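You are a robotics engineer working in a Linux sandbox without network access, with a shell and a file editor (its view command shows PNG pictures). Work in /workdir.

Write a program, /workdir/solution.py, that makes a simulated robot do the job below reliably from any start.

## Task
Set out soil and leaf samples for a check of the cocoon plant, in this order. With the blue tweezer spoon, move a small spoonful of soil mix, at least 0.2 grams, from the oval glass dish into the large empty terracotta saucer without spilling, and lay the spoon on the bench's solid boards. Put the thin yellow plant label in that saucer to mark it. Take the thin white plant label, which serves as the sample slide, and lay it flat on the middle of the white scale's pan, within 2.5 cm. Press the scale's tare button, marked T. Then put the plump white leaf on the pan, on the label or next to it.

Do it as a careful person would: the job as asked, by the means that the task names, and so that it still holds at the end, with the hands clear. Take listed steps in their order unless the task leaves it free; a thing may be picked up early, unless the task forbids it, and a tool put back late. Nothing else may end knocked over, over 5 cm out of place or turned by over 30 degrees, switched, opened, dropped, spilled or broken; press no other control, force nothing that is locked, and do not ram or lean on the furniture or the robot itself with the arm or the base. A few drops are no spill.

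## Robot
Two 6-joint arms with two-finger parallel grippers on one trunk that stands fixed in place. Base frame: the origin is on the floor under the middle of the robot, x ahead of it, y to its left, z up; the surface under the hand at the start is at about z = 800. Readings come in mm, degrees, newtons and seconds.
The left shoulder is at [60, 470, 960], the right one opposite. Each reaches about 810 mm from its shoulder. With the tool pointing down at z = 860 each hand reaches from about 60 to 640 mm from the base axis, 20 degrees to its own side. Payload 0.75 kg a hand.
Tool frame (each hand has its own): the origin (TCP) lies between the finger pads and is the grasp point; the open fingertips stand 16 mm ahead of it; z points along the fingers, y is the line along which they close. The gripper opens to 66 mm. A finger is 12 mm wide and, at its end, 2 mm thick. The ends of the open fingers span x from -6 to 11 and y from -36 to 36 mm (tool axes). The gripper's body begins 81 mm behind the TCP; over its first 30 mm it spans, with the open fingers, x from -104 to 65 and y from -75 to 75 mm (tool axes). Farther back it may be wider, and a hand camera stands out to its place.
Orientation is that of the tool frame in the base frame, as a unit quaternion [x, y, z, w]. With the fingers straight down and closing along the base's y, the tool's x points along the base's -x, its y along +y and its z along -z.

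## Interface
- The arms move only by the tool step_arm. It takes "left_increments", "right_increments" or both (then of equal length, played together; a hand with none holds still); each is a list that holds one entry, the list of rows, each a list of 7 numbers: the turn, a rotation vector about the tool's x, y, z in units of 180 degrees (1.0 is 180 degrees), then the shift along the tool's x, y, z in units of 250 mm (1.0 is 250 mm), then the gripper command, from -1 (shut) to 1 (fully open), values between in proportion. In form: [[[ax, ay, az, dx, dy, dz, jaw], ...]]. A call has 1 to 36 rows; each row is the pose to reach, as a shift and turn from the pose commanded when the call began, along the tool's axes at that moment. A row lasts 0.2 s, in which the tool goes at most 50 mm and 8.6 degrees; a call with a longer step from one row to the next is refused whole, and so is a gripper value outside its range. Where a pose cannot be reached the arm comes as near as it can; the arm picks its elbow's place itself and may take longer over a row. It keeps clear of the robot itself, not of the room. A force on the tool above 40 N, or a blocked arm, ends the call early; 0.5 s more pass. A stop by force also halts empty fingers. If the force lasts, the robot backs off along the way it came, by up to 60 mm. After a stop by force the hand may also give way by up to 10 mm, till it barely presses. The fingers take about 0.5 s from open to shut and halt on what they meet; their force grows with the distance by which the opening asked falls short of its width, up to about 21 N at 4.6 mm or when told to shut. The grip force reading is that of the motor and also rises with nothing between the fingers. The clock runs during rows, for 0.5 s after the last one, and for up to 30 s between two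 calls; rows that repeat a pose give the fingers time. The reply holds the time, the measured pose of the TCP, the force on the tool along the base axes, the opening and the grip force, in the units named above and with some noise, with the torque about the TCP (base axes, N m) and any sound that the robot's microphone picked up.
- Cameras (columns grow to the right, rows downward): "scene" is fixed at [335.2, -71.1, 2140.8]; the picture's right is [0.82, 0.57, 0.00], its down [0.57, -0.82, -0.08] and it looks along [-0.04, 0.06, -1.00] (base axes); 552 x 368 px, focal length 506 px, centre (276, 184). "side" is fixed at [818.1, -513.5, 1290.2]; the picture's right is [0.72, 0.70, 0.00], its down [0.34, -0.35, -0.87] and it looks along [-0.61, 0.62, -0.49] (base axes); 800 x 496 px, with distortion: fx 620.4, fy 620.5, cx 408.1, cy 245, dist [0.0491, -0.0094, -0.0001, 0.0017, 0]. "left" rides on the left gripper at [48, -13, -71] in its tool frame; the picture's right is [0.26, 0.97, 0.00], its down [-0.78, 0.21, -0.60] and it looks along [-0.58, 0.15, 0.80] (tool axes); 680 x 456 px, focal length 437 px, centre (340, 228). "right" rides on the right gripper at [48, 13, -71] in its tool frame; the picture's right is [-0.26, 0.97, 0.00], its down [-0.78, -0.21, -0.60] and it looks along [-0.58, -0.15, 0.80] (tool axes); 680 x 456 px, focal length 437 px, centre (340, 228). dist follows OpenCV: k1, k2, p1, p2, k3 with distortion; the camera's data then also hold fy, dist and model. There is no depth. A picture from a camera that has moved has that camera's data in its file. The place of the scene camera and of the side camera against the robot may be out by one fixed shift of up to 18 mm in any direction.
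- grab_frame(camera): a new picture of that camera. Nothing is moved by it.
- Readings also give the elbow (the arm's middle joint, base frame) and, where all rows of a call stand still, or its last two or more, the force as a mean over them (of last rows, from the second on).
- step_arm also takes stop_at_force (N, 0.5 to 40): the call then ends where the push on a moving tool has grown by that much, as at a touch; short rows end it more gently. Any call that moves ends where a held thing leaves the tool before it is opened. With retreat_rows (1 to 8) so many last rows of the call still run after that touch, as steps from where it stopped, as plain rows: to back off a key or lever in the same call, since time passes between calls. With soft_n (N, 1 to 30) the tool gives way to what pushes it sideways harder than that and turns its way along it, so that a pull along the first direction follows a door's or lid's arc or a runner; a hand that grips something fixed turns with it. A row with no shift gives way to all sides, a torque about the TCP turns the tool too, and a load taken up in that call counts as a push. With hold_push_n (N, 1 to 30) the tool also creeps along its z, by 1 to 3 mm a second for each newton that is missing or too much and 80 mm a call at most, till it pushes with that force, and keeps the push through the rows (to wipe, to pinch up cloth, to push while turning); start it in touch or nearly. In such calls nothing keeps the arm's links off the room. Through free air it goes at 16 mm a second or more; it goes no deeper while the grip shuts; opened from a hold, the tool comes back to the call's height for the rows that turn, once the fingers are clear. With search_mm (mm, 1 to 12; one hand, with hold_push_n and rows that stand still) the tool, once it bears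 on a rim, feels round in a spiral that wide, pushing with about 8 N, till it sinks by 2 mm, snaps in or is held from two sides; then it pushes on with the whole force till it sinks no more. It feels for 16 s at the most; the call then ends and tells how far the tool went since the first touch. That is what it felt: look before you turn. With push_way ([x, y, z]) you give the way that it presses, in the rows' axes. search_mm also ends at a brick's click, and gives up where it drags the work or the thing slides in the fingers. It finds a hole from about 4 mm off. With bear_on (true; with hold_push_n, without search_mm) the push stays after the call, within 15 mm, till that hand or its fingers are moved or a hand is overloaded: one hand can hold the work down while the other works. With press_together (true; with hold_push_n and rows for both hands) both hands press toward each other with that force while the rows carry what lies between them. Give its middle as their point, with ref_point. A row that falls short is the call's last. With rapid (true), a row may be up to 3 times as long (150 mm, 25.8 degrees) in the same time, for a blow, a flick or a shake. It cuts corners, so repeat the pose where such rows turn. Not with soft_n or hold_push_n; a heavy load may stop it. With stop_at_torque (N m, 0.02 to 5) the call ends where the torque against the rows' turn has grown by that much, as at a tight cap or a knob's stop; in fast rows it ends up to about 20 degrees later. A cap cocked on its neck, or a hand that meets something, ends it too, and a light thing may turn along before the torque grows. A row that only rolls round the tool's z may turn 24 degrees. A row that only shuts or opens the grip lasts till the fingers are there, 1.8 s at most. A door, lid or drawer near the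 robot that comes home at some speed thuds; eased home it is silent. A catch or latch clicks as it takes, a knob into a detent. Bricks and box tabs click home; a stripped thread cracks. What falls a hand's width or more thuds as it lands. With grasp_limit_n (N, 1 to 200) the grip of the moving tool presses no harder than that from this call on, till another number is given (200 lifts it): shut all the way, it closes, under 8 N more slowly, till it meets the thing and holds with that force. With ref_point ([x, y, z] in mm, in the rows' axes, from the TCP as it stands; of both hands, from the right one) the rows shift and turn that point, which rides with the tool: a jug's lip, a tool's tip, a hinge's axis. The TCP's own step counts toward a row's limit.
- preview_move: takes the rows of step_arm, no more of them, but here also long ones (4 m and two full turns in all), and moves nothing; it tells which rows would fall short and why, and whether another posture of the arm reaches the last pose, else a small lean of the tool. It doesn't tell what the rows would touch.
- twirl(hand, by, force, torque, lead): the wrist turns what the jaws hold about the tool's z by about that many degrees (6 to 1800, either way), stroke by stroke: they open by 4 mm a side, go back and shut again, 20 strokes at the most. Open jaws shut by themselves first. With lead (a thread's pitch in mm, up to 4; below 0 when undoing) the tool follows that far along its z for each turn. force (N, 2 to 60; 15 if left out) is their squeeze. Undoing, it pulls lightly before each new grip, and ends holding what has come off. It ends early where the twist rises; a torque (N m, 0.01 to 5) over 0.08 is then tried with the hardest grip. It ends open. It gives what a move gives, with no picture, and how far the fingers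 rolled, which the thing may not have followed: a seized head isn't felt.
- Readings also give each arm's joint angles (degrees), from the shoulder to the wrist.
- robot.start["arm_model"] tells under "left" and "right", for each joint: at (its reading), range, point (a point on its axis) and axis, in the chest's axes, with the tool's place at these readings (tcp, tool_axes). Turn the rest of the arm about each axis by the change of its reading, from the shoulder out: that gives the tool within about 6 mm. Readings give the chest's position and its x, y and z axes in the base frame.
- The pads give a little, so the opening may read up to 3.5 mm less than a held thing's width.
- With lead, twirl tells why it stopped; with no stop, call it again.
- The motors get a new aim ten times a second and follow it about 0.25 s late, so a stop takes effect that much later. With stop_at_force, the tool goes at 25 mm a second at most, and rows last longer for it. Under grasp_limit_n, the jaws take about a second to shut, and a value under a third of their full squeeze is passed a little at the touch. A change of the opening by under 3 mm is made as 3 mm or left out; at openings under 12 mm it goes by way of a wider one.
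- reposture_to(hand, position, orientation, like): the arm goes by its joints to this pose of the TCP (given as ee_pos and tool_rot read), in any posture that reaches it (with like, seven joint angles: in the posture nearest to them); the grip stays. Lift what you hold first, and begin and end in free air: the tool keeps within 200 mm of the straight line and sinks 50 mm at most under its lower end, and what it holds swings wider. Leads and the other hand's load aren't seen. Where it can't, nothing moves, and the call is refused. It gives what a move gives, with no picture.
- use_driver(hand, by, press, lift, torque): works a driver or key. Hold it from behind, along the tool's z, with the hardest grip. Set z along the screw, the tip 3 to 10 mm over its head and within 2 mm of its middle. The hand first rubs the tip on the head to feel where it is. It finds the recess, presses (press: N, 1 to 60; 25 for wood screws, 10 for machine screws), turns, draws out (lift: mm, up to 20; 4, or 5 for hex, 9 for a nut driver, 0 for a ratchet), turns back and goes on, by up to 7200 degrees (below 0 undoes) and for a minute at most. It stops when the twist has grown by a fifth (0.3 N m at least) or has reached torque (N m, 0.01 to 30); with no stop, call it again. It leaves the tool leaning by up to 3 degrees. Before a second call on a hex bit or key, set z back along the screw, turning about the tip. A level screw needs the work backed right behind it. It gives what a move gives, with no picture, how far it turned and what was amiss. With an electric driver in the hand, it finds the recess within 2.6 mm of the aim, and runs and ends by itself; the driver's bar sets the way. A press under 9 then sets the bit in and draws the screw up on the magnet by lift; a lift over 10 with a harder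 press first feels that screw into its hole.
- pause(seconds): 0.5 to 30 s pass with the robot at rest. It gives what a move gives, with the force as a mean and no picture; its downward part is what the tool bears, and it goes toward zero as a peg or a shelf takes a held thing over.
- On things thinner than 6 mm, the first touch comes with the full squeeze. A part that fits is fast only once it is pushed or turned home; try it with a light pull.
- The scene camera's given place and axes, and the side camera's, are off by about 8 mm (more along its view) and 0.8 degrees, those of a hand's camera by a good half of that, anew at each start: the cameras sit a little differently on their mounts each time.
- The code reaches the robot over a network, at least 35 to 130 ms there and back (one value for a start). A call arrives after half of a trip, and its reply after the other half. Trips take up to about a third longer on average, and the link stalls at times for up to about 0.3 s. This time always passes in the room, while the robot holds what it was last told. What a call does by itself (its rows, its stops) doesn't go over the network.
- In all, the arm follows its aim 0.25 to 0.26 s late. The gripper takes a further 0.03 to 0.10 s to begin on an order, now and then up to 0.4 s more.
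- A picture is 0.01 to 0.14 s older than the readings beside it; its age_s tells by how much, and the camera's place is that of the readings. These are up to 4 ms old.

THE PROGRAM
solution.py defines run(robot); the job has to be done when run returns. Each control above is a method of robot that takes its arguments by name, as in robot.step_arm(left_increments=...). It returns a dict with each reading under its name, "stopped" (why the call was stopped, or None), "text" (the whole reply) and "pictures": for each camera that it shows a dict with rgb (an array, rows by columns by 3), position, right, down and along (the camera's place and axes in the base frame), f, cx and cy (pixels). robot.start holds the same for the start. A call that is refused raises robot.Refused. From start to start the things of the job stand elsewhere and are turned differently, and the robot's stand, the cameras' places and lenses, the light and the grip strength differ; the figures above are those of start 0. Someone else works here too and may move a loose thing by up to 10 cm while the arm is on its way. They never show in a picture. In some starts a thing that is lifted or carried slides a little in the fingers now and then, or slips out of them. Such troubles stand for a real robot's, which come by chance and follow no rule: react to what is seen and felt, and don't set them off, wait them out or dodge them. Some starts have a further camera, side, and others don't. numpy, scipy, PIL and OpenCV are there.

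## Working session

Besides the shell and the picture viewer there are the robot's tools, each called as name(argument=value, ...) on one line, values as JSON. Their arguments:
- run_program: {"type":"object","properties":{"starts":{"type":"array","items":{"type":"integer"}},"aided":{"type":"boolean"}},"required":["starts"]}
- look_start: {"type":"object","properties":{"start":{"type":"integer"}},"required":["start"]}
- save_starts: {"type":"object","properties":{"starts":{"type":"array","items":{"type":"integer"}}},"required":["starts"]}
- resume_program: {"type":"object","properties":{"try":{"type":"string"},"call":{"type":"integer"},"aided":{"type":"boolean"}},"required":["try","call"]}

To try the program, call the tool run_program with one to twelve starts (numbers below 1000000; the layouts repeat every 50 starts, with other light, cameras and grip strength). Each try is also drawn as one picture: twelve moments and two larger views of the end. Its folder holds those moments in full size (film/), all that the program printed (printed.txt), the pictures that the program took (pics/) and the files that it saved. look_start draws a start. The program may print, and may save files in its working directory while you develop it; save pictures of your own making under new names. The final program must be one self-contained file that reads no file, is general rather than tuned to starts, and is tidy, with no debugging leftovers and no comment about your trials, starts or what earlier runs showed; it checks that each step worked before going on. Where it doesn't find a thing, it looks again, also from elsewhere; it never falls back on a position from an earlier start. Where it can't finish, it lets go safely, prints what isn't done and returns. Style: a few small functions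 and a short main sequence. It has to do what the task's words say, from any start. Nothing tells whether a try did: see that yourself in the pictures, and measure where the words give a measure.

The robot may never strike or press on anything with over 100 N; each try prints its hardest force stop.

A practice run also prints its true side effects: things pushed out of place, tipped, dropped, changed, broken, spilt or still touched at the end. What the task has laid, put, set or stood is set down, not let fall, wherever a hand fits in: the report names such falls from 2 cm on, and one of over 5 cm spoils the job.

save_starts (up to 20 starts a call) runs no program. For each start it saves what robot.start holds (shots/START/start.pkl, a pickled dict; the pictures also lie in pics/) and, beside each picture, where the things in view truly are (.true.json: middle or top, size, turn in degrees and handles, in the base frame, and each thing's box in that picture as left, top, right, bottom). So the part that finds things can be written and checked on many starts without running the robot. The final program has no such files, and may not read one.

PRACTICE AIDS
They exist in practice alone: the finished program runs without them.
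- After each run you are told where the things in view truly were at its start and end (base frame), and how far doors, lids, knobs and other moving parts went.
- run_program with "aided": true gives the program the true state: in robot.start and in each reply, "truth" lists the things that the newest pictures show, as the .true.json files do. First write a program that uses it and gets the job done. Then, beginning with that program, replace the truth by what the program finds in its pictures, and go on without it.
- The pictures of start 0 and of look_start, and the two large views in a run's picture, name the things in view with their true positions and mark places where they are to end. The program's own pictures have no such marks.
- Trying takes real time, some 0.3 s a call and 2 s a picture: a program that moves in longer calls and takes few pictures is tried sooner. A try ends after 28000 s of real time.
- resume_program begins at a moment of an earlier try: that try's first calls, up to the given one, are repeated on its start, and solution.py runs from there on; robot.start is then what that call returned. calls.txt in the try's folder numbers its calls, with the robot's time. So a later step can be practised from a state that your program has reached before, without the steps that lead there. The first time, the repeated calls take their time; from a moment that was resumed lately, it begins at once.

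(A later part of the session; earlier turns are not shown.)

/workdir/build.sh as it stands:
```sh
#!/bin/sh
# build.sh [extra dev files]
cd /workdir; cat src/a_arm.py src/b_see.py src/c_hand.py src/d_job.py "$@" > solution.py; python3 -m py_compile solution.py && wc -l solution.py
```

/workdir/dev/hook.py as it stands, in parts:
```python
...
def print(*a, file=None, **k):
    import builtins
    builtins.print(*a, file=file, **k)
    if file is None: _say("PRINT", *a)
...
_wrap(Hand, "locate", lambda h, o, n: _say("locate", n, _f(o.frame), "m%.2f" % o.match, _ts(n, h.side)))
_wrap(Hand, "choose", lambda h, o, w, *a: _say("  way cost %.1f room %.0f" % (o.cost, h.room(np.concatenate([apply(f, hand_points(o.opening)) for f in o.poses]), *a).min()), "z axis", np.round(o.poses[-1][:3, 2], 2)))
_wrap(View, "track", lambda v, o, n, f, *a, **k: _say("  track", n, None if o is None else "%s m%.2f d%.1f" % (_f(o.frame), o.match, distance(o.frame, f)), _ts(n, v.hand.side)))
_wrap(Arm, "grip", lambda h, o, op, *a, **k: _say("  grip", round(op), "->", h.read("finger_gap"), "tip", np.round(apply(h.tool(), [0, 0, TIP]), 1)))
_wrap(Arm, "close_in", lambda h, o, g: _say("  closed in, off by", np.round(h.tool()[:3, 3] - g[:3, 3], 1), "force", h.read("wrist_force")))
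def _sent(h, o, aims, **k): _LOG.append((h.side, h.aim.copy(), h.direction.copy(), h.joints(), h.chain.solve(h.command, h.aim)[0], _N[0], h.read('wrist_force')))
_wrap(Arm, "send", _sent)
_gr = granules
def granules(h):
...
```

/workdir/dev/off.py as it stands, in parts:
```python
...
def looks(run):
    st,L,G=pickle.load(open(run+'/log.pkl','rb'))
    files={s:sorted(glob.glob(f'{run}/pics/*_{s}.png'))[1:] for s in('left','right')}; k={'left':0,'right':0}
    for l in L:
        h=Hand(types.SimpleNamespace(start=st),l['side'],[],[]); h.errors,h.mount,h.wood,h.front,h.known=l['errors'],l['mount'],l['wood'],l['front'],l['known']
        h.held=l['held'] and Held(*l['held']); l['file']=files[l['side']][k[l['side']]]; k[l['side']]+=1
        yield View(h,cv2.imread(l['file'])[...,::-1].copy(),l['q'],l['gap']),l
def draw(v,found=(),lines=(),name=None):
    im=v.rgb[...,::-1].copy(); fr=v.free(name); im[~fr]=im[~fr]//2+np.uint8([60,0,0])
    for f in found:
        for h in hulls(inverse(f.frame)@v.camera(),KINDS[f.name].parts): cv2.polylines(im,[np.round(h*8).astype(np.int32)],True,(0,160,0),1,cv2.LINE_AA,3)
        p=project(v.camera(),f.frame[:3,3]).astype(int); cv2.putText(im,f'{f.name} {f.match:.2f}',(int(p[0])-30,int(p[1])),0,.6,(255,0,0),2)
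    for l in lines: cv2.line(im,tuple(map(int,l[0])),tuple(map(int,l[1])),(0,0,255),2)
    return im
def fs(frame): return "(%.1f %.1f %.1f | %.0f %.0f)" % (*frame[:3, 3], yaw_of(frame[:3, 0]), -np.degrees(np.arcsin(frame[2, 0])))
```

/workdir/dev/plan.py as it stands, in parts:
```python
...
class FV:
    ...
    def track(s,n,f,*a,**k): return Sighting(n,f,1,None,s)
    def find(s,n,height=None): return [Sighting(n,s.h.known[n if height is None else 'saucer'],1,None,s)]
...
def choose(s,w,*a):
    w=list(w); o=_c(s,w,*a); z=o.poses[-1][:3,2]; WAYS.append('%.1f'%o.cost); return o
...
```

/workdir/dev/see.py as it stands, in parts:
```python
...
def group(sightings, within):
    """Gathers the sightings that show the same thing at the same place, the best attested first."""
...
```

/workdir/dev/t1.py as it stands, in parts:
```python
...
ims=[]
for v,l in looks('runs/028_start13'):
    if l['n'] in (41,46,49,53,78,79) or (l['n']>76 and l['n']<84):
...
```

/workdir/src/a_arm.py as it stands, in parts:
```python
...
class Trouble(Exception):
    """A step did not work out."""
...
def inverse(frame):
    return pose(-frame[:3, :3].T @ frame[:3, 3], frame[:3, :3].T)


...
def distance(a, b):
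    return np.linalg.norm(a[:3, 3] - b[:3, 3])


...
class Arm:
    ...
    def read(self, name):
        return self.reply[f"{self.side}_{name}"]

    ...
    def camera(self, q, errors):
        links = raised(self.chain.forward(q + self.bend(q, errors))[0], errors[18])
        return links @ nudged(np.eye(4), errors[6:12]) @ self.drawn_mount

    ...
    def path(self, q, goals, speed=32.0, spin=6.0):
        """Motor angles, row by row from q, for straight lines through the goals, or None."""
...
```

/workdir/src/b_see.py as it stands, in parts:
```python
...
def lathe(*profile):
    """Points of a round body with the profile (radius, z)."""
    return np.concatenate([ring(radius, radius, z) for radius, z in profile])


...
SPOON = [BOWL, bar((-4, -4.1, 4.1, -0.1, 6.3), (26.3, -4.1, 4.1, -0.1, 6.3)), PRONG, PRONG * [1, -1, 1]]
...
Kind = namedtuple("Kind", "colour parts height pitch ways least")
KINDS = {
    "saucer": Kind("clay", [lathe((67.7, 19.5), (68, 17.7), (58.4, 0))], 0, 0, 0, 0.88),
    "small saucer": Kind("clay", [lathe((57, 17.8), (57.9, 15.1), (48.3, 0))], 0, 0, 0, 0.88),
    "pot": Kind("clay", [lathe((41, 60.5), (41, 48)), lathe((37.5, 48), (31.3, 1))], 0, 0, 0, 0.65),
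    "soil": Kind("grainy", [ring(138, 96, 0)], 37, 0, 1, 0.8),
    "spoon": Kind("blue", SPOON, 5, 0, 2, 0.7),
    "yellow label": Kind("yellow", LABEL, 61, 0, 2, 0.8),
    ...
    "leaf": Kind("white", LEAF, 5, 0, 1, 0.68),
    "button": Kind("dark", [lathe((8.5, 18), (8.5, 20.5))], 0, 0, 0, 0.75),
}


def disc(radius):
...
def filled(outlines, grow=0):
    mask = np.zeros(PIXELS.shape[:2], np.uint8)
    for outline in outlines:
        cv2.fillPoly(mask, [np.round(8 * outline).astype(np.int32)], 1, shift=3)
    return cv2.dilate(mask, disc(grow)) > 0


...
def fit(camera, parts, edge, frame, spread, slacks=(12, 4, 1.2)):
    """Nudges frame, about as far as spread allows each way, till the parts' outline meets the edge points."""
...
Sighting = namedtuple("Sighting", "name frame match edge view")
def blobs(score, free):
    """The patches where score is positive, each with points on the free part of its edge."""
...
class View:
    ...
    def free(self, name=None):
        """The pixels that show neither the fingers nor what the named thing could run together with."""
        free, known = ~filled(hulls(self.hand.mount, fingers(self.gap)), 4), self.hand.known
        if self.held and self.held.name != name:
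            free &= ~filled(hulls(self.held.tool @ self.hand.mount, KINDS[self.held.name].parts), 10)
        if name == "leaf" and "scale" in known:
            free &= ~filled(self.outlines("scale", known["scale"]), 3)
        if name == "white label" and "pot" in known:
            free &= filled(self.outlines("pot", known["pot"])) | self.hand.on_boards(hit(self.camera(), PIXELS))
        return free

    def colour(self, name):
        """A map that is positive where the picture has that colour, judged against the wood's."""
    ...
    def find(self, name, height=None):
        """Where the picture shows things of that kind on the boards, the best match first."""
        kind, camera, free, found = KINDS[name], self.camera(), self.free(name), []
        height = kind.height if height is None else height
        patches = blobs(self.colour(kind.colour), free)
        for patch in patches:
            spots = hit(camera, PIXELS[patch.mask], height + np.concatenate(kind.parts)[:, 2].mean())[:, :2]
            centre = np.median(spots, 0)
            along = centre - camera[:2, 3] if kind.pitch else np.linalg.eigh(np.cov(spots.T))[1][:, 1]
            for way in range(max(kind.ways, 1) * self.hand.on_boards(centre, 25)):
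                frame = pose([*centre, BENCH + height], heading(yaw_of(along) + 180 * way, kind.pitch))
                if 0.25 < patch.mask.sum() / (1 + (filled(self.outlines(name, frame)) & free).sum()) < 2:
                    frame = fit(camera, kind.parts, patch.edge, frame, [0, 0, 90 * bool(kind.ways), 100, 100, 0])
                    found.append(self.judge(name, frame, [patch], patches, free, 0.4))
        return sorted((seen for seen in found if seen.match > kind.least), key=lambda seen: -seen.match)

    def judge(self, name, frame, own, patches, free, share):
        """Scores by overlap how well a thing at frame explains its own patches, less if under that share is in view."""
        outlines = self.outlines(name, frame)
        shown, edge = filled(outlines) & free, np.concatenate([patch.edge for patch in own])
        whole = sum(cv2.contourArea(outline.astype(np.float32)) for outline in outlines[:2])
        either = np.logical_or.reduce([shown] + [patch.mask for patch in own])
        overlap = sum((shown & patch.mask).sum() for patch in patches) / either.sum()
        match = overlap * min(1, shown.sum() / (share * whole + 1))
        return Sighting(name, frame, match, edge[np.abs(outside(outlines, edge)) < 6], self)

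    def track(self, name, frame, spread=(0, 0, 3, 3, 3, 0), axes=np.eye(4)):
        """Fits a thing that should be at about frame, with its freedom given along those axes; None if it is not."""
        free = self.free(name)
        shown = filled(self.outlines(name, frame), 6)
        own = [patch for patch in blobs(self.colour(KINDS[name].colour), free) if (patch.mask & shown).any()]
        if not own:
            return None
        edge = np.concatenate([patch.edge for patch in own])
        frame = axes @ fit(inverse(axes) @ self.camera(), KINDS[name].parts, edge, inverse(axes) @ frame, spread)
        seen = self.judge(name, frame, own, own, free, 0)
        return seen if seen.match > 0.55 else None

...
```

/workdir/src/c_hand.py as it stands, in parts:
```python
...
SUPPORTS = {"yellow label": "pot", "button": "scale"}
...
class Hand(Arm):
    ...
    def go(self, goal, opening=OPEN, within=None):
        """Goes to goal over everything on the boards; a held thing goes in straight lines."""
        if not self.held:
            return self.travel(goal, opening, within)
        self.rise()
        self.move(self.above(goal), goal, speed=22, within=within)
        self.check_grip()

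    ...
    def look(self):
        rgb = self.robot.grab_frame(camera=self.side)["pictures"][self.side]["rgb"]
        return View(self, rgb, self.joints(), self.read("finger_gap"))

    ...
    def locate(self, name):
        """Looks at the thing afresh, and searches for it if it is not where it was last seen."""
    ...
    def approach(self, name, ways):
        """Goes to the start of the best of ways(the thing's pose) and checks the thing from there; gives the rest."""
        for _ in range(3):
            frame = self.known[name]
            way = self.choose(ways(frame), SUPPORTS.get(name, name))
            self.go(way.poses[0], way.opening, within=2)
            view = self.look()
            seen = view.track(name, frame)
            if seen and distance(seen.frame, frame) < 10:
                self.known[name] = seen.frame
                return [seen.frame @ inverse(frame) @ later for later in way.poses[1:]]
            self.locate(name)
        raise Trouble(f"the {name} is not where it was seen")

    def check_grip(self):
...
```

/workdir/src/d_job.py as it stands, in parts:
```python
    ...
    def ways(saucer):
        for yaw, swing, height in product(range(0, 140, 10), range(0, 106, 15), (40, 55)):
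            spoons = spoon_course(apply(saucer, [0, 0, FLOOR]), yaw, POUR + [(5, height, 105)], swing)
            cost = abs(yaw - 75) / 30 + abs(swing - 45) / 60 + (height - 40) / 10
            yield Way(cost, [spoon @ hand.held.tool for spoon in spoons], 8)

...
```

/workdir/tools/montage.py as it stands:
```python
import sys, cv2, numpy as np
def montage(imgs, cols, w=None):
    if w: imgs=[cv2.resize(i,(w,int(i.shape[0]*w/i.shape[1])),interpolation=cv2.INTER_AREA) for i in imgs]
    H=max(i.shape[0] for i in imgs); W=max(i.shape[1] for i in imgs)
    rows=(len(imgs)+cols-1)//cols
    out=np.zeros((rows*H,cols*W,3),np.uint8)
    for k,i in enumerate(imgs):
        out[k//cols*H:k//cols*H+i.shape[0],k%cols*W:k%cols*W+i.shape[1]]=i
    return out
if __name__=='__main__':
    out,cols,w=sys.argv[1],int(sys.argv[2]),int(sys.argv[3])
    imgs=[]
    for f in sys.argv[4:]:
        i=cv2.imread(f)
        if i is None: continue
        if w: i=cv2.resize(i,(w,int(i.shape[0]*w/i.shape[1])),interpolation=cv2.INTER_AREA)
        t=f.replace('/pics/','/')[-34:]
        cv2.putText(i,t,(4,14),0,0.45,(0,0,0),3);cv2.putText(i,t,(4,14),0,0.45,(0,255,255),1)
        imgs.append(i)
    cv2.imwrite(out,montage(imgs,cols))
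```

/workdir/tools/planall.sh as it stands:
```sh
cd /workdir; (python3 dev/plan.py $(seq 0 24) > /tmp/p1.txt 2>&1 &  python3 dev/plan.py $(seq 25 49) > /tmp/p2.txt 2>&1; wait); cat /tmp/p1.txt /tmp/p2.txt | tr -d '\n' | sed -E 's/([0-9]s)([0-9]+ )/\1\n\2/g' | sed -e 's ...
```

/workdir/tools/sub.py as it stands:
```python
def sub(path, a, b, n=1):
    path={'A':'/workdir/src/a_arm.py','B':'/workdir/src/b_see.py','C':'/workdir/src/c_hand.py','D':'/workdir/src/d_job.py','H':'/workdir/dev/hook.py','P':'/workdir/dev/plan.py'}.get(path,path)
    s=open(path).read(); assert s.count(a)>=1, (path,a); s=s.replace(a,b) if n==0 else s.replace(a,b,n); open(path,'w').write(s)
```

```bash
cd /workdir && cp -r src old/src_0530 && cat > /tmp/e.py <<'E'
exec(open('tools/sub.py').read())
sub('B','''    def track(self, name, frame, spread=(0, 0, 3, 3, 3, 0), axes=np.eye(4)):
        """Fits a thing that should be at about frame, with its freedom given along those axes; None if it is not."""
        free = self.free(name)
        shown = filled(self.outlines(name, frame), 6)
        own = [patch for patch in blobs(self.colour(KINDS[name].colour), free) if (patch.mask & shown).any()]
        if not own:
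            return None
        edge = np.concatenate([patch.edge for patch in own])
        frame = axes @ fit(inverse(axes) @ self.camera(), KINDS[name].parts, edge, inverse(axes) @ frame, spread)
        seen = self.judge(name, frame, own, own, free, 0)
''','''    def track(self, name, frame):
        """Fits a thing that should be at about frame; None if it is not."""
        kind, outlines = KINDS[name], self.outlines(name, frame)
        free, shown = self.free(name) & filled(outlines, 45), filled(outlines)
        own = [patch for patch in blobs(self.colour(kind.colour), free) if shown[patch.mask].mean() > 0.1]
        if not own:
            return None
        frame = fit(self.camera(), kind.parts, np.concatenate([patch.edge for patch in own]), frame, [0, 0, 3, 3, 3, 0])
        seen = self.judge(name, frame, own, own, free, 0)
''')
E
python3 /tmp/e.py && cat > dev/t2.py <<'E'
exec(open('dev/off.py').read())
import glob
for run in sorted(glob.glob('runs/02[4-8]_*')):
    if not os.path.exists(run+'/log.pkl'): continue
    lines=[x for x in open(run+'/dev.txt') if ' track ' in x]
    byn={int(x[1:].split()[0]):x for x in lines}
    out=[]
    for v,l in looks(run):
        if l['n'] in byn:
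            x=byn[l['n']]; name=re.search(r'track ([a-z ]+?) (\(|None)',x).group(1)
            old=re.search(r'm(\d\.\d+) d([\d.]+)',x)
            s=v.track(name,l['known'][name])
            out.append('%s %s>%s'%(name[:3],old and '%s/%s'%old.groups(), s and '%.2f/%.1f'%(s.match,distance(s.frame,l['known'][name]))))
    print(run[5:],'; '.join(out))
E
python3 dev/t2.py
```

```text
024_start0 spo 0.91/1.8>0.91/1.8; soi 0.79/3.9>0.79/3.9; sau 0.98/0.7>0.98/0.7; yel 0.98/0.4>0.98/0.4; sau 0.98/1.3>0.98/1.3; whi 1.00/1.5>1.00/1.5; sca 0.99/1.7>0.99/1.7; but 0.92/0.3>0.92/0.3; lea 0.86/1.9>0.86/1.9; sca 1.00/0.6>1.00/0.6
024_start16 spo 0.93/2.3>0.93/2.3; soi 0.99/3.9>0.99/3.9; sau 0.89/0.2>0.89/0.2; spo None>None; spo 0.92/0.5>0.92/0.5; soi 0.97/5.1>0.97/5.1; sau 0.90/0.2>0.90/0.2; yel 0.97/0.2>0.97/0.2; sau 0.99/0.6>0.99/0.6; whi 0.99/9.5>0.99/9.5; sca 1.00/0.4>1.00/0.4; but 0.94/0.3>0.94/0.3; lea 0.86/2.3>0.86/2.3; lea 0.73/3.6>0.74/3.7; lea 0.77/2.4>0.76/2.7; sca 0.99/2.0>0.99/2.0
025_start13 spo None>None; spo 0.88/2.9>0.88/2.9; soi 0.98/3.2>0.98/3.2; sau 0.98/0.7>0.98/0.7; spo 0.92/2.5>0.92/2.5; soi 0.93/1.5>0.93/1.5; sau 0.89/0.9>0.89/0.9; spo 0.91/1.8>0.91/1.8; soi 0.92/3.6>0.92/3.6; sau 0.88/0.2>0.88/0.2; yel 0.96/0.9>0.96/0.9; sau 0.87/0.7>0.87/0.7; whi 0.98/1.9>0.98/1.9; sca 1.00/0.6>1.00/0.6; but 0.94/0.4>0.94/0.4
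025_start25 spo 0.90/2.2>0.90/2.2; soi 0.63/1.1>0.74/1.2; sau 0.86/1.0>0.86/1.0; spo 0.92/0.9>0.92/0.9; soi 0.88/1.1>0.88/1.1; sau 0.88/0.6>0.88/0.6
025_start30 spo None>None; spo 0.92/0.4>0.92/0.4; spo 0.88/0.9>0.88/0.9; soi 0.75/20.8>0.76/20.8; sau 0.97/0.4>0.97/0.4; yel 0.97/2.7>0.97/2.7; sau 0.92/1.7>0.92/1.7; whi 0.98/3.9>0.98/3.9; sca 0.96/0.9>0.99/0.9
025_start36 spo None>None; spo 0.91/2.5>0.91/2.5; soi 0.95/2.8>0.95/2.8; sau 0.85/0.7>0.85/0.7; spo 0.92/1.3>0.92/1.3; soi 0.89/3.0>0.89/2.8; sau 0.85/0.6>0.85/0.6; yel 0.98/1.9>0.98/1.9; sau 0.97/1.2>0.97/1.2; whi 0.98/1.5>0.98/1.5; sca 1.00/0.7>1.00/0.7; but 0.93/0.8>0.93/0.8; lea 0.90/0.5>0.90/0.5; sca 1.00/0.2>1.00/0.2
025_start5 spo 0.90/0.3>0.90/0.3; soi 0.96/1.4>0.96/1.6; sau 0.84/0.4>0.84/0.4; spo 0.90/0.7>0.90/0.7; soi 0.91/7.0>0.93/6.9; sau 0.85/0.2>0.85/0.2; yel 0.98/0.9>0.98/0.9; sau 0.99/1.0>0.99/1.0; whi 0.98/2.9>0.98/2.9; sca 1.00/0.9>1.00/0.9; but 0.93/0.1>0.93/0.1; lea 0.88/0.7>0.88/0.7; sca 1.00/1.8>1.00/1.8
025_start58 spo 0.94/0.5>0.94/0.5; spo None>None; spo 0.93/0.8>0.93/0.8; soi 0.97/10.0>0.97/10.0; sau 0.98/0.5>0.98/0.5; yel 0.97/1.3>0.97/1.3; sau 1.00/0.9>1.00/0.9; whi 0.97/3.1>0.97/3.1; sca 1.00/0.8>1.00/0.8; but 0.93/0.5>0.93/0.5; lea 0.87/2.0>0.87/2.0; sca 1.00/0.9>1.00/0.9
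025_start66 spo 0.90/2.1>0.90/2.1; soi 0.95/1.0>0.95/1.0; sau 0.84/0.4>0.84/0.4; spo 0.89/0.7>0.89/0.7; soi 0.95/2.4>0.95/2.3; sau 0.85/0.5>0.85/0.5; spo 0.88/0.7>0.88/0.7; sau 0.84/0.5>0.84/0.5; spo 0.89/1.1>0.89/1.1; sau 0.86/0.2>0.86/0.2; spo 0.88/1.1>0.88/1.1; sau 0.84/0.5>0.84/0.5; spo 0.89/0.7>0.89/0.7; sau 0.95/0.3>0.95/0.3; spo 0.88/0.8>0.88/0.8; sau 0.84/0.4>0.84/0.4; spo 0.89/0.7>0.89/0.7; sau 0.99/0.7>0.99/0.7; spo 0.88/1.4>0.88/1.4; sau 0.85/0.7>0.85/0.7; spo 0.89/1.2>0.89/1.2; sau 0.84/0.3>0.84/0.3; spo 0.89/0.4>0.89/0.4; sau 0.83/0.4>0.83/0.4; spo 0.89/0.4>0.89/0.4; sau 0.99/0.7>0.99/0.7; spo 0.89/0.9>0.89/0.9; sau 0.84/0.3>0.84/0.3; spo 0.88/0.4>0.88/0.4; sau 0.84/0.3>0.84/0.3; spo 0.87/0.9>0.87/0.9; sau 0.83/0.6>0.83/0.6; spo 0.88/0.9>0.88/0.9; sau 0.99/0.3>0.99/0.3; spo 0.89/0.4>0.89/0.4; sau 0.84/0.6>0.84/0.6; spo 0.90/0.7>0.90/0.7; sau 0.85/0.3>0.85/0.3; spo 0.89/0.5>0.89/0.5; sau 0.85/0.5>0.85/0.5; spo 0.89/0.7>0.89/0.7; sau 0.99/0.3>0.99/0.3
025_start7 spo 0.89/2.0>0.89/2.0; soi 0.96/5.3>0.96/5.3; sau 0.98/0.4>0.98/0.4; yel 0.96/1.9>0.96/1.9; sau 0.99/1.2>0.99/1.2; whi 0.99/3.8>0.99/3.8; sca 1.00/0.3>1.00/0.3; but 0.94/0.7>0.94/0.7; lea 0.88/1.2>0.88/1.2; sca 1.00/0.7>1.00/0.7
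026_start13 spo 0.93/3.8>0.93/3.8
026_start5 spo None>None; spo 0.91/0.3>0.91/0.3
027_start58 spo 0.94/0.6>0.94/0.6; spo 0.92/0.8>0.92/0.8
027_start66 spo 0.91/0.9>0.91/0.9
028_start13 spo 0.89/4.3>0.89/4.3; soi 0.95/7.2>0.95/7.1; sau None>0.90/1.7; sau None>0.91/3.2; sau None>0.90/1.5
028_start24 spo 0.94/1.2>0.94/1.2; spo 0.93/0.9>0.93/0.9; soi 0.91/0.5>0.91/0.5; sau None>0.79/0.6; sau 0.61/0.9>0.90/1.1; yel 0.98/0.7>0.98/0.7; sau 0.97/1.2>0.97/1.2; whi 0.99/8.1>0.99/8.1; sca 0.99/1.6>0.99/1.6; but 0.94/0.4>0.94/0.4; lea 0.89/1.4>0.89/1.4; sca 1.00/1.1>1.00/1.1
028_start25 spo 0.91/1.2>0.91/1.2; soi 0.70/6.4>0.82/6.4; sau 0.67/1.4>0.67/1.4; yel 0.98/1.4>0.98/1.4; sau 0.99/1.1>0.99/1.1; whi 0.99/3.8>0.99/3.8; sca 1.00/1.3>1.00/1.3; but 0.96/0.4>0.96/0.4; lea 0.84/0.4>0.84/0.4; sca 1.00/1.0>1.00/1.0
028_start3 spo 0.93/0.2>0.93/0.2; spo 0.93/1.0>0.93/1.0; soi 0.89/6.4>0.89/6.4; sau 0.65/1.2>0.65/1.2; yel 0.97/0.6>0.97/0.6; sau 0.96/0.6>0.96/0.6; whi 0.99/3.8>0.99/3.8; sca 0.99/1.0>0.99/1.0; but 0.92/0.5>0.92/0.5; lea 0.84/1.3>0.84/1.3; sca 1.00/0.6>1.00/0.6
028_start30 spo None>None; spo 0.92/1.0>0.92/1.0; spo 0.82/2.0>0.82/2.0; soi 0.92/7.3>0.93/7.3; sau 0.99/1.6>0.99/1.6; yel 0.96/2.6>0.96/2.6; sau 0.90/0.8>0.90/0.8; whi 0.99/3.2>0.99/3.2; sca 0.96/0.2>1.00/0.2; but 0.95/0.3>0.95/0.3; lea 0.85/0.6>0.85/0.6; sca 1.00/1.8>1.00/1.8
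028_start37 spo 0.91/1.5>0.91/1.5; soi 0.92/7.6>0.92/7.6; sau 0.97/2.3>0.97/2.3; yel 0.98/1.6>0.98/1.6; sau 0.96/2.2>0.96/2.2; whi 0.98/2.5>0.98/2.5; sca 1.00/0.9>1.00/0.9; but 0.94/0.4>0.94/0.4; lea 0.87/1.1>0.87/1.1; sca 1.00/2.4>1.00/2.4
028_start40 spo 0.90/1.9>0.90/1.9; soi 0.95/8.8>0.95/8.9; sau 0.94/1.2>0.94/1.2; yel 0.98/0.2>0.98/0.2; sau 0.97/0.1>0.97/0.1; whi 0.99/4.0>0.99/4.0; sca 0.99/2.0>0.99/2.0; but 0.90/0.5>0.90/0.5; lea 0.89/1.0>0.89/1.0; sca 1.00/3.0>1.00/3.0
028_start66 spo 0.90/1.5>0.90/1.5; soi 0.94/4.7>0.94/4.7; sau 0.64/1.3>0.64/1.3; yel 0.97/2.8>0.97/2.8; sau 0.92/1.0>0.92/1.0; whi 0.99/1.8>0.99/1.8; sca 1.00/0.5>1.00/0.5; but 0.95/0.2>0.95/0.2; lea 0.83/2.4>0.83/2.4; sca 1.00/3.3>1.00/3.3
```

```bash
cd /workdir && cat > /tmp/e.py <<'E'
exec(open('tools/sub.py').read())
sub('B','''        if name == "leaf" and "scale" in known:
            free &= ~filled(self.outlines("scale", known["scale"]), 3)
''','''        if ALIKE.get(name) in known:
            free &= ~filled(self.outlines(ALIKE[name], known[ALIKE[name]]), 4)
''')
sub('B','''    "button": Kind("dark", [lathe((8.5, 18), (8.5, 20.5))], 0, 0, 0, 0.75),
}
''','''    "button": Kind("dark", [lathe((8.5, 18), (8.5, 20.5))], 0, 0, 0, 0.75),
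}
ALIKE = {"leaf": "scale", "saucer": "pot"}     # the neighbour of a thing's own colour
''')
sub('C','''        for _ in range(3):
            frame = self.known[name]
            way = self.choose(ways(frame), SUPPORTS.get(name, name))
            self.go(way.poses[0], way.opening, within=2)
            view = self.look()
            seen = view.track(name, frame)
            if seen and distance(seen.frame, frame) < 10:
                self.known[name] = seen.frame
                return [seen.frame @ inverse(frame) @ later for later in way.poses[1:]]
            self.locate(name)
        raise Trouble(f"the {name} is not where it was seen")
''','''        confirmed = False
        for _ in range(4):
            frame = self.known[name]
            way = self.choose(ways(frame), SUPPORTS.get(name, name))
            self.go(way.poses[0], way.opening, within=2)
            seen = self.look().track(name, frame)
            if seen and distance(seen.frame, frame) < 12:
                self.known[name] = seen.frame
            elif not confirmed:
                confirmed = distance(self.locate(name).frame, frame) < 6
                continue
            return [self.known[name] @ inverse(frame) @ later for later in way.poses[1:]]
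        raise Trouble(f"the {name} is not where it was seen")
''')
E
python3 /tmp/e.py && python3 dev/t2.py | grep -E "^028" | grep -oE "^028_start[0-9]+|sau [^;]*" | tr '\n' ' '
cat > dev/t3.py <<'E'
exec(open('dev/off.py').read())
KINDS['spoon']=KINDS['spoon']._replace(least=0.2)
for v,l in looks('runs/028_start13'):
    if l['n']>76 and 'look_at' in l['by'] and l['held'] is None:
        f=v.find('spoon')
        print(l['n'],l['file'][-13:],[(round(s.match,2),fs(s.frame)) for s in f])
E
python3 dev/t3.py | tail -22
```

```text
028_start13 sau None>0.90/1.7 sau None>0.91/3.2 sau None>0.90/1.5 028_start24 sau None>0.79/0.6 sau 0.61/0.9>0.90/1.1 sau 0.97/1.2>0.97/1.2 028_start25 sau 0.67/1.4>0.67/1.4 sau 0.99/1.1>0.99/1.1 028_start3 sau 0.65/1.2>0.65/1.2 sau 0.96/0.6>0.96/0.6 028_start30 sau 0.99/1.6>0.99/1.6 sau 0.90/0.8>0.90/0.8 028_start37 sau 0.97/2.3>0.97/2.3 sau 0.96/2.2>0.96/2.2 028_start40 sau 0.94/1.2>0.94/1.2 sau 0.97/0.1>0.97/0.1 028_start66 sau 0.64/1.3>0.64/1.3 sau 0.92/1.0>0.92/1.0 143 173_right.png [(np.float64(0.61), '(291.0 -297.3 805.0 | -43 -0)'), (np.float64(0.54), '(295.4 -300.7 805.0 | 142 -0)')]
166 198_right.png [(np.float64(0.63), '(285.2 -292.6 805.0 | -42 -0)'), (np.float64(0.55), '(294.2 -299.9 805.0 | 142 -0)')]
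169 202_right.png [(np.float64(0.63), '(289.9 -295.6 805.0 | -43 -0)'), (np.float64(0.55), '(295.5 -300.0 805.0 | 142 -0)')]
192 227_right.png [(np.float64(0.63), '(288.3 -295.2 805.0 | -42 -0)'), (np.float64(0.55), '(294.3 -300.1 805.0 | 142 -0)')]
195 230_right.png [(np.float64(0.62), '(292.2 -297.9 805.0 | -43 -0)'), (np.float64(0.58), '(296.0 -300.8 805.0 | 142 -0)')]
198 233_right.png []
200 235_right.png []
202 237_right.png [(np.float64(0.57), '(291.6 -303.3 805.0 | 141 -0)'), (np.float64(0.49), '(292.8 -304.3 805.0 | -41 -0)')]
205 241_right.png [(np.float64(0.55), '(291.4 -301.2 805.0 | 140 -0)'), (np.float64(0.41), '(295.6 -305.0 805.0 | -42 -0)')]
228 266_right.png [(np.float64(0.56), '(291.3 -301.2 805.0 | 140 -0)'), (np.float64(0.48), '(291.6 -301.9 805.0 | -42 -0)')]
231 269_right.png [(np.float64(0.57), '(291.1 -300.6 805.0 | 140 -0)'), (np.float64(0.43), '(294.3 -303.2 805.0 | -43 -0)')]
254 294_right.png [(np.float64(0.57), '(291.2 -301.3 805.0 | 140 -0)'), (np.float64(0.45), '(292.9 -302.9 805.0 | -42 -0)')]
257 297_right.png [(np.float64(0.55), '(291.2 -300.9 805.0 | 140 -0)'), (np.float64(0.43), '(295.5 -304.0 805.0 | -43 -0)')]
260 300_right.png []
262 302_right.png []
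264 304_right.png [(np.float64(0.58), '(291.3 -301.2 805.0 | 140 -0)'), (np.float64(0.45), '(293.7 -303.4 805.0 | -42 -0)')]
267 307_right.png [(np.float64(0.58), '(291.5 -301.1 805.0 | 140 -0)'), (np.float64(0.45), '(294.7 -304.1 805.0 | -42 -0)')]
290 332_right.png [(np.float64(0.57), '(291.3 -301.5 805.0 | 140 -0)'), (np.float64(0.44), '(295.2 -305.0 805.0 | -43 -0)')]
293 335_right.png [(np.float64(0.57), '(291.5 -300.9 805.0 | 140 -0)'), (np.float64(0.43), '(294.0 -303.1 805.0 | -42 -0)')]
316 359_right.png [(np.float64(0.58), '(291.4 -301.5 805.0 | 140 -0)'), (np.float64(0.47), '(292.4 -302.6 805.0 | -42 -0)')]
319 362_right.png [(np.float64(0.57), '(291.4 -301.6 805.0 | 140 -0)'), (np.float64(0.42), '(296.1 -305.2 805.0 | -43 -0)')]
322 366_right.png []
```

```bash
cd /workdir && cat > dev/t1.py <<'E'
exec(open('dev/off.py').read())
ims=[]
for run,ns in (('028_start25',None),('028_start66',None)):
    lines=[x for x in open('runs/'+run+'/dev.txt') if ' track saucer' in x]; n=int(lines[0][1:].split()[0])
    for v,l in looks('runs/'+run):
        if l['n']==n:
            S=Sighting('saucer',l['known']['saucer'],0,None,v); P=Sighting('pot',l['known']['pot'],0,None,v)
            ims.append(draw(v,[S,P],name='saucer')); ims.append(np.dstack([((v.colour('clay')>0)&v.free('saucer')).astype(np.uint8)*255]*3))
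KINDS['spoon']=KINDS['spoon']._replace(least=0.2)
for v,l in looks('runs/028_start13'):
    if l['n']==228:
        ims.append(draw(v,v.find('spoon')[:1])); ims.append(np.dstack([((v.colour('blue')>0)&v.free('spoon')).astype(np.uint8)*255]*3))
for i,im in enumerate(ims): cv2.imwrite(f'/tmp/i{i}.png',im)
E
python3 dev/t1.py && python3 tools/montage.py view/a.png 2 560 /tmp/i[0-5].png
```

```text
(no output)
```

View /workdir/view/a.png

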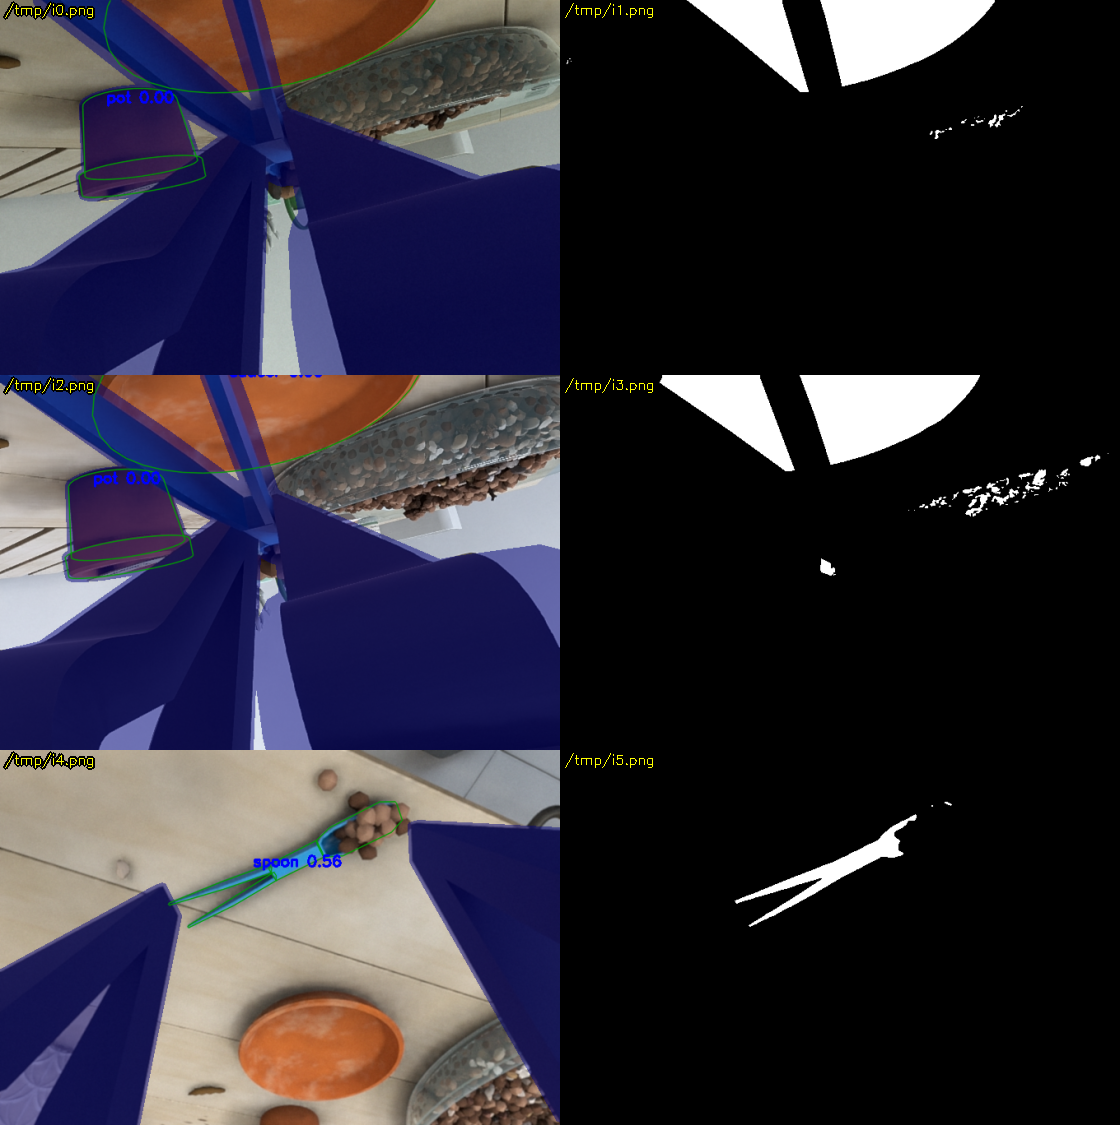

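```bash
cd /workdir && cat > /tmp/e.py <<'E'
exec(open('tools/sub.py').read())
sub('B','''        patches = blobs(self.colour(kind.colour), free)
        for patch in patches:
''','''        colour = self.colour(kind.colour)
        for patch in blobs(colour, free):
''')
sub('B','''found.append(self.judge(name, frame, [patch], patches, free, 0.4))''','''found.append(self.judge(name, frame, [patch], colour, free, 0.4))''')
sub('B','''    def judge(self, name, frame, own, patches, free, share):
        """Scores by overlap how well a thing at frame explains its own patches, less if under that share is in view."""
        outlines = self.outlines(name, frame)
        shown, edge = filled(outlines) & free, np.concatenate([patch.edge for patch in own])
        whole = sum(cv2.contourArea(outline.astype(np.float32)) for outline in outlines[:2])
        either = np.logical_or.reduce([shown] + [patch.mask for patch in own])
        overlap = sum((shown & patch.mask).sum() for patch in patches) / either.sum()
''','''    def judge(self, name, frame, patches, colour, free, share):
        """Scores by overlap how well a thing at frame explains the patches, less if under that share is in view."""
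        outlines = self.outlines(name, frame)
        shown, edge = filled(outlines) & free, np.concatenate([patch.edge for patch in patches])
        whole = sum(cv2.contourArea(outline.astype(np.float32)) for outline in outlines[:2])
        own = np.logical_or.reduce([patch.mask for patch in patches])
        overlap = (shown & (own | (colour > 0))).sum() / (shown | own).sum()
''')
sub('B','''        free, shown = self.free(name) & filled(outlines, 45), filled(outlines)
        own = [patch for patch in blobs(self.colour(kind.colour), free) if shown[patch.mask].mean() > 0.1]
''','''        colour, free, shown = self.colour(kind.colour), self.free(name) & filled(outlines, 45), filled(outlines)
        own = [patch for patch in blobs(colour, free) if shown[patch.mask].mean() > 0.1]
''')
sub('B','''seen = self.judge(name, frame, own, own, free, 0)''','''seen = self.judge(name, frame, own, colour, free, 0)''')
sub('B','''Kind("blue", SPOON, 5, 0, 2, 0.7)''','''Kind("blue", SPOON, 5, 0, 2, 0.62)''')
E
python3 /tmp/e.py && python3 dev/t2.py | grep -E "^028" | grep -oE "^028_start[0-9]+|(sau|soi) [^;]*" | tr '\n' ' '; ls dev tools; cat dev/x*.py | head -50
```

```text
028_start13 soi 0.95/7.2>0.95/7.1 sau None>0.90/1.7 sau None>0.91/3.2 sau None>0.90/1.5 028_start24 soi 0.91/0.5>0.97/0.5 sau None>0.98/0.6 sau 0.61/0.9>0.90/1.1 sau 0.97/1.2>0.97/1.2 028_start25 soi 0.70/6.4>0.83/6.4 sau 0.67/1.4>1.00/1.4 sau 0.99/1.1>0.99/1.1 028_start3 soi 0.89/6.4>0.98/6.4 sau 0.65/1.2>0.99/1.2 sau 0.96/0.6>0.96/0.6 028_start30 soi 0.92/7.3>0.93/7.3 sau 0.99/1.6>0.99/1.6 sau 0.90/0.8>0.91/0.8 028_start37 soi 0.92/7.6>0.92/7.6 sau 0.97/2.3>0.97/2.3 sau 0.96/2.2>0.96/2.2 028_start40 soi 0.95/8.8>0.95/8.9 sau 0.94/1.2>0.94/1.2 sau 0.97/0.1>0.97/0.1 028_start66 soi 0.94/4.7>0.94/4.7 sau 0.64/1.3>0.99/1.3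 sau 0.92/1.0>0.92/1.0 dev:
an1.py
an2.py
an3.py
an4.py
an5.py
an6.py
an7.py
ba1.py
ba2.py
ba3.py
cal0.py
ctl.py
e1.py
e2.py
e3.py
e4.py
e5.py
e6.py
fake.py
fin1.py
hook.py
kin.py
layouts.pkl
lib0.py
load.py
off.py
plan.py
res.py
see.py
t1.py
t2.py
t3.py
vis0.py
x1.py
x2.py
x3.py
x4.py
x5.py
x6.py

tools:
montage.py
planall.sh
sub.py
sv.py
sv2.py
def _test(robot):
    R = Hand(robot, "right", ["saucer", "pot"], ["soil", "spoon", "yellow label"]); L = Hand(robot, "left", [], [])
    L.park(); R.survey(); R.locate("saucer"); R.locate("soil"); R.take("spoon", spoon_grasps)
    soil = R.known["soil"][:3, 3]; sau = R.known["saucer"][:3, 3]
    T = lambda p, yaw, c: [s @ R.held.tool for s in spoon_course(p, yaw, c)]
    flat = np.minimum(SCOOP, [99, 99, 25]); deep = np.array(SCOOP) - [0, 6, 0]
    for k, (off, course) in enumerate([((-30, -15), SCOOP), ((-60, 0), SCOOP), ((0, -30), flat), ((-30, -15), deep), ((-45, -30), flat)]):
        w = T(soil + [*off, 0], 75, course)
        R.go(w[0]); R.move(*w[1:], speed=6, spin=3); _say("scoop", k)
        w = T(sau + [0, 0, 0] if k < 4 else [300, -330], 135, [(0, 75, -4), (0, 35, 0), (5, 28, 30), (10, 25, 55), (10, 25, 70), (10, 25, 85), (10, 28, 98)])
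        R.go(w[0]); R.look(); R.move(*w[1:4], speed=7, spin=3.5, wait=3); R.look()
        for p in w[4:]:
            R.move(p, spin=3.5, wait=3); R.look()
        robot.grab_frame(camera="side")
        R.move(raised(w[3], 60))
    tool = raised(R.held.origin @ R.held.tool, 1)
    R.go(raised(tool, 40)); R.move(tool, speed=6, within=1); R.look(); _say(_ts("spoon", "right")); R.grip(20, 4); R.look(); _say(_ts("spoon", "right"))
    R.held = None; R.move(hover(tool), speed=10); R.look(); _say(_ts("spoon", "right"))
    R.look_at(R.known["saucer"], 220); R.look_at(pose([300, -330, 800]), 220); _say([t for t in _T.values()][:30].__len__(), list(_T))
def _test(robot):
    R = Hand(robot, "right", ["saucer", "pot"], ["soil", "spoon", "yellow label"]); L = Hand(robot, "left", [], [])
    L.park(); R.survey(); R.locate("soil"); R.take("spoon", spoon_grasps)
    eye = L.view_pose(np.array([360, 180, 818.]), 300, tip_pose([0, 0, 0], -60, -5)[:3, :3], 110)
    soil = R.known["soil"][:3, 3]
    T = lambda p, yaw, c: [s @ R.held.tool for s in spoon_course(p, yaw, c)]
    shed = [(-30, 90, 15), (-30, 65, 35), (-15, 45, 35), (0, 30, 35), (20, 30, 25), (26, 45, 15), (26, 58, 15), (26, 56, 42), (28, 75, -4)]
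    lift = [(-30, 90, 15), (-30, 65, 35), (-15, 45, 35), (0, 28, 35), (20, 28, 35), (26, 55, 35), (28, 75, -4)]
    shedd = np.array(shed); shedd[3:5, 1] = 25
    for k, (off, course) in enumerate([((-30, 0), shed), ((-70, 10), lift), ((5, 0), shedd), ((40, 0), lift), ((70, 0), shed), ((-30, 0), shedd), ((-70, 10), shed), ((5, 0), lift)]):
        w = T(soil + [*off, 0], 85, course)
        R.go(w[0]); R.move(*w[1:], speed=6, spin=3)
        R.look(); _say("scoop", k, _ts("spoon", "right"), _f(R.tool() @ inverse(R.held.tool)))
        at = [385 + 18 * (k % 4), 160 + 18 * (k // 4), 945]
        lip = lambda roll, pitch: pose(at, heading(75, pitch) @ turn([np.radians(roll), 0, 0])) @ LIP @ R.held.tool
        R.move(lip(0, -4), speed=15); R.move(lip(-60, 12), lip(-105, 25), spin=4, wait=4); R.move(lip(-60, 12), lip(0, -4))
        R.move(raised(w[0], 30)); L.go(eye); L.look(); L.park()
    tool = raised(R.held.origin @ R.held.tool, 1)
    R.go(raised(tool, 40)); R.set_down(tool)
def _test(robot):
    R = Hand(robot, "right", ["saucer", "pot"], ["soil", "spoon", "yellow label"]); L = Hand(robot, "left", [], [])
    L.park(); R.survey(); R.locate("soil"); R.take("spoon", spoon_grasps)
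    soil = R.known["soil"][:3, 3]
    T = lambda p, yaw, c: [s @ R.held.tool for s in spoon_course(p, yaw, c)]
    def rel(tag):
        R.look(); E = R.tool() @ inverse(R.held.tool); t = _tr("spoon")
        _say(tag, np.round(apply(inverse(E), t["centre"]), 1), "tilt", t["tilt"], "exp", _f(E), R.read("finger_gap"), R.read("wrist_force"))
    for k, (off, z) in enumerate([((-70, -10), 26), ((-45, -10), 22), ((-20, -20), 18), ((5, -25), 14), ((-90, 10), 22), ((-60, 20), 18)]):
        w = T(soil + [*off, 0], 75, [(-30, 90, 15), (-30, 65, 35), (-15, 45, 35), (-15 + (45 - z) * 1.1, z, 35), (-5 + (45 - z) * 1.1, z, 25), (-2 + (45 - z) * 1.1, 45, 10), ((45 - z) * 1.1, 75, -4)])
        R.go(w[0]); rel("before"); R.move(*w[1:4], speed=6, spin=3); rel("in %d" % z); R.move(*w[4:], speed=6, spin=3); rel("after")
        w = T(R.known["saucer"][:3, 3], 135, [(0, 75, -4), (0, 35, 0), (5, 28, 30), (10, 28, 90)])
```

```bash
cd /workdir && cat > tools/sum.py <<'E'
# compact digest of dev.txt files: python3 tools/sum.py 029
import sys,glob,re
import numpy as np
for d in sorted(glob.glob('/workdir/runs/%s_*'%sys.argv[1])):
    try: L=open(d+'/dev.txt').read().split('\n')
    except: continue
    out=[];held={}
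    for x in L:
        m=re.match(r'\[(\d+) (\d+)s\] +(.*)',x)
        if not m: continue
        n,t,s=m.groups()
        if s.startswith('PRINT') and 'All done' not in s or s.startswith('STOP'): out.append(n+':'+s[:110])
        elif s.startswith('~'): out.append(n+':'+re.sub(r'\.0','',s))
        elif s.startswith('granules'): out.append('g'+s.split()[1])
        elif s.startswith('marks') and s.split()[1]!='0': out.append('m'+re.sub(r'[ .]+',' ',s[6:]))
        elif s.startswith('survey'): out.append('S'+s.split()[1][0])
        elif s.startswith('track'):
            k=re.search(r'm([\d.]+) d([\d.]+)',s)
            if not k or float(k.group(1))<0.78 or float(k.group(2))>(12 if 'soil' in s else 7): out.append(n+':tr '+re.match(r'track ([a-z ]+)',s).group(1)+(k.group(0) if k else 'None'))
        elif s.startswith('closed in'):
            v=np.array(re.search(r'\[(.*?)\]',s).group(1).split(),float)
            if np.abs(v).max()>3.5: out.append(n+':off'+str(v))
        elif s.startswith('way cost'):
            k=re.match(r'way cost ([\d.]+) room (-?\d+)',s)
            if float(k.group(2))<6: out.append(n+':room'+k.group(2))
        elif s.startswith('grip 0'):
            g=float(s.split()[3])
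            if not(g<0.5 or 6<g<7.6 or 9<g<12 or 15.3<g<16.3): out.append(n+':gap%s'%g)
    print(d.split('_start')[1],'(%ss)'%t,'; '.join(out))
E
python3 tools/sum.py 028 | cut -c1-300; ./build.sh dev/hook.py; sh tools/planall.sh >/dev/null 2>&1 &
sleep 1; echo ok
```

```text
13 (630s) Sr; g0; 46:tr saucer None; 53:tr saucer None; 61:tr saucer None; 64:PRINT move_soil: the saucer is not where it was seen; 71:~ tweezer spoon [290, -306, 806] -> [292, -302, 807] 142 32; g0; Sr; Sr; 133:PRINT move_soil: the spoon was not found; g0; Sr; Sr; 195:PRINT move_soil: the spoon was
24 (451s) Sr; g0; 73:tr saucer None; 82:tr saucer m0.61 d0.9; g830; g806; Sl; 171:tr white label m0.99 d8.1; 177:off[-0.2 -1.8  5.3]; m161 [14 -2 ]; m157 [13 -2 ]; m567 [ 4 -13 ]
25 (410s) Sr; g0; 47:tr soil m0.70 d6.4; 52:tr saucer m0.67 d1.4; g287; g297; Sl; m156 [16 -1 ]; m159 [16 -1 ]; 191:off[1.9 0.5 3.9]; m586 [ 6 15 ]
3 (426s) Sr; g0; 71:tr saucer m0.65 d1.2; g952; g933; Sl; m160 [16 -3 ]; m164 [15 -3 ]; m627 [ 6 13 ]
30 (450s) Sr; g0; 32:~ tweezer spoon [286, -155, 805] -> [270, -213, 805] 43 1; 33:tr spoon None; g721; g712; Sl; m156 [11 -2 ]; m160 [12 -2 ]; m647 [ 6 17 ]
37 (399s) Sr; g0; g857; g807; Sl; m160 [15 -1 ]; m156 [15 -2 ]; 175:room4; 193:~ white label [460, 288, 818] -> [460, 293, 818] -2 0; m596 [ 7 -11 ]
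40 (383s) Sr; g0; g717; g702; 97:~ yellow label [421, -218, 810] -> [420, -221, 809] -25 29; Sl; m160 [12 2 ]; m166 [13 1 ]; 172:room5; m584 [ 3 20 ]
66 (412s) Sr; g0; 49:tr saucer m0.64 d1.3; g373; g395; Sl; m160 [13 6 ]; m154 [13 6 ]; 178:room-6; 190:off[-1.3 -2.1  4. ]; m586 [ 7 -13 ]
1250 solution.py
ok
```

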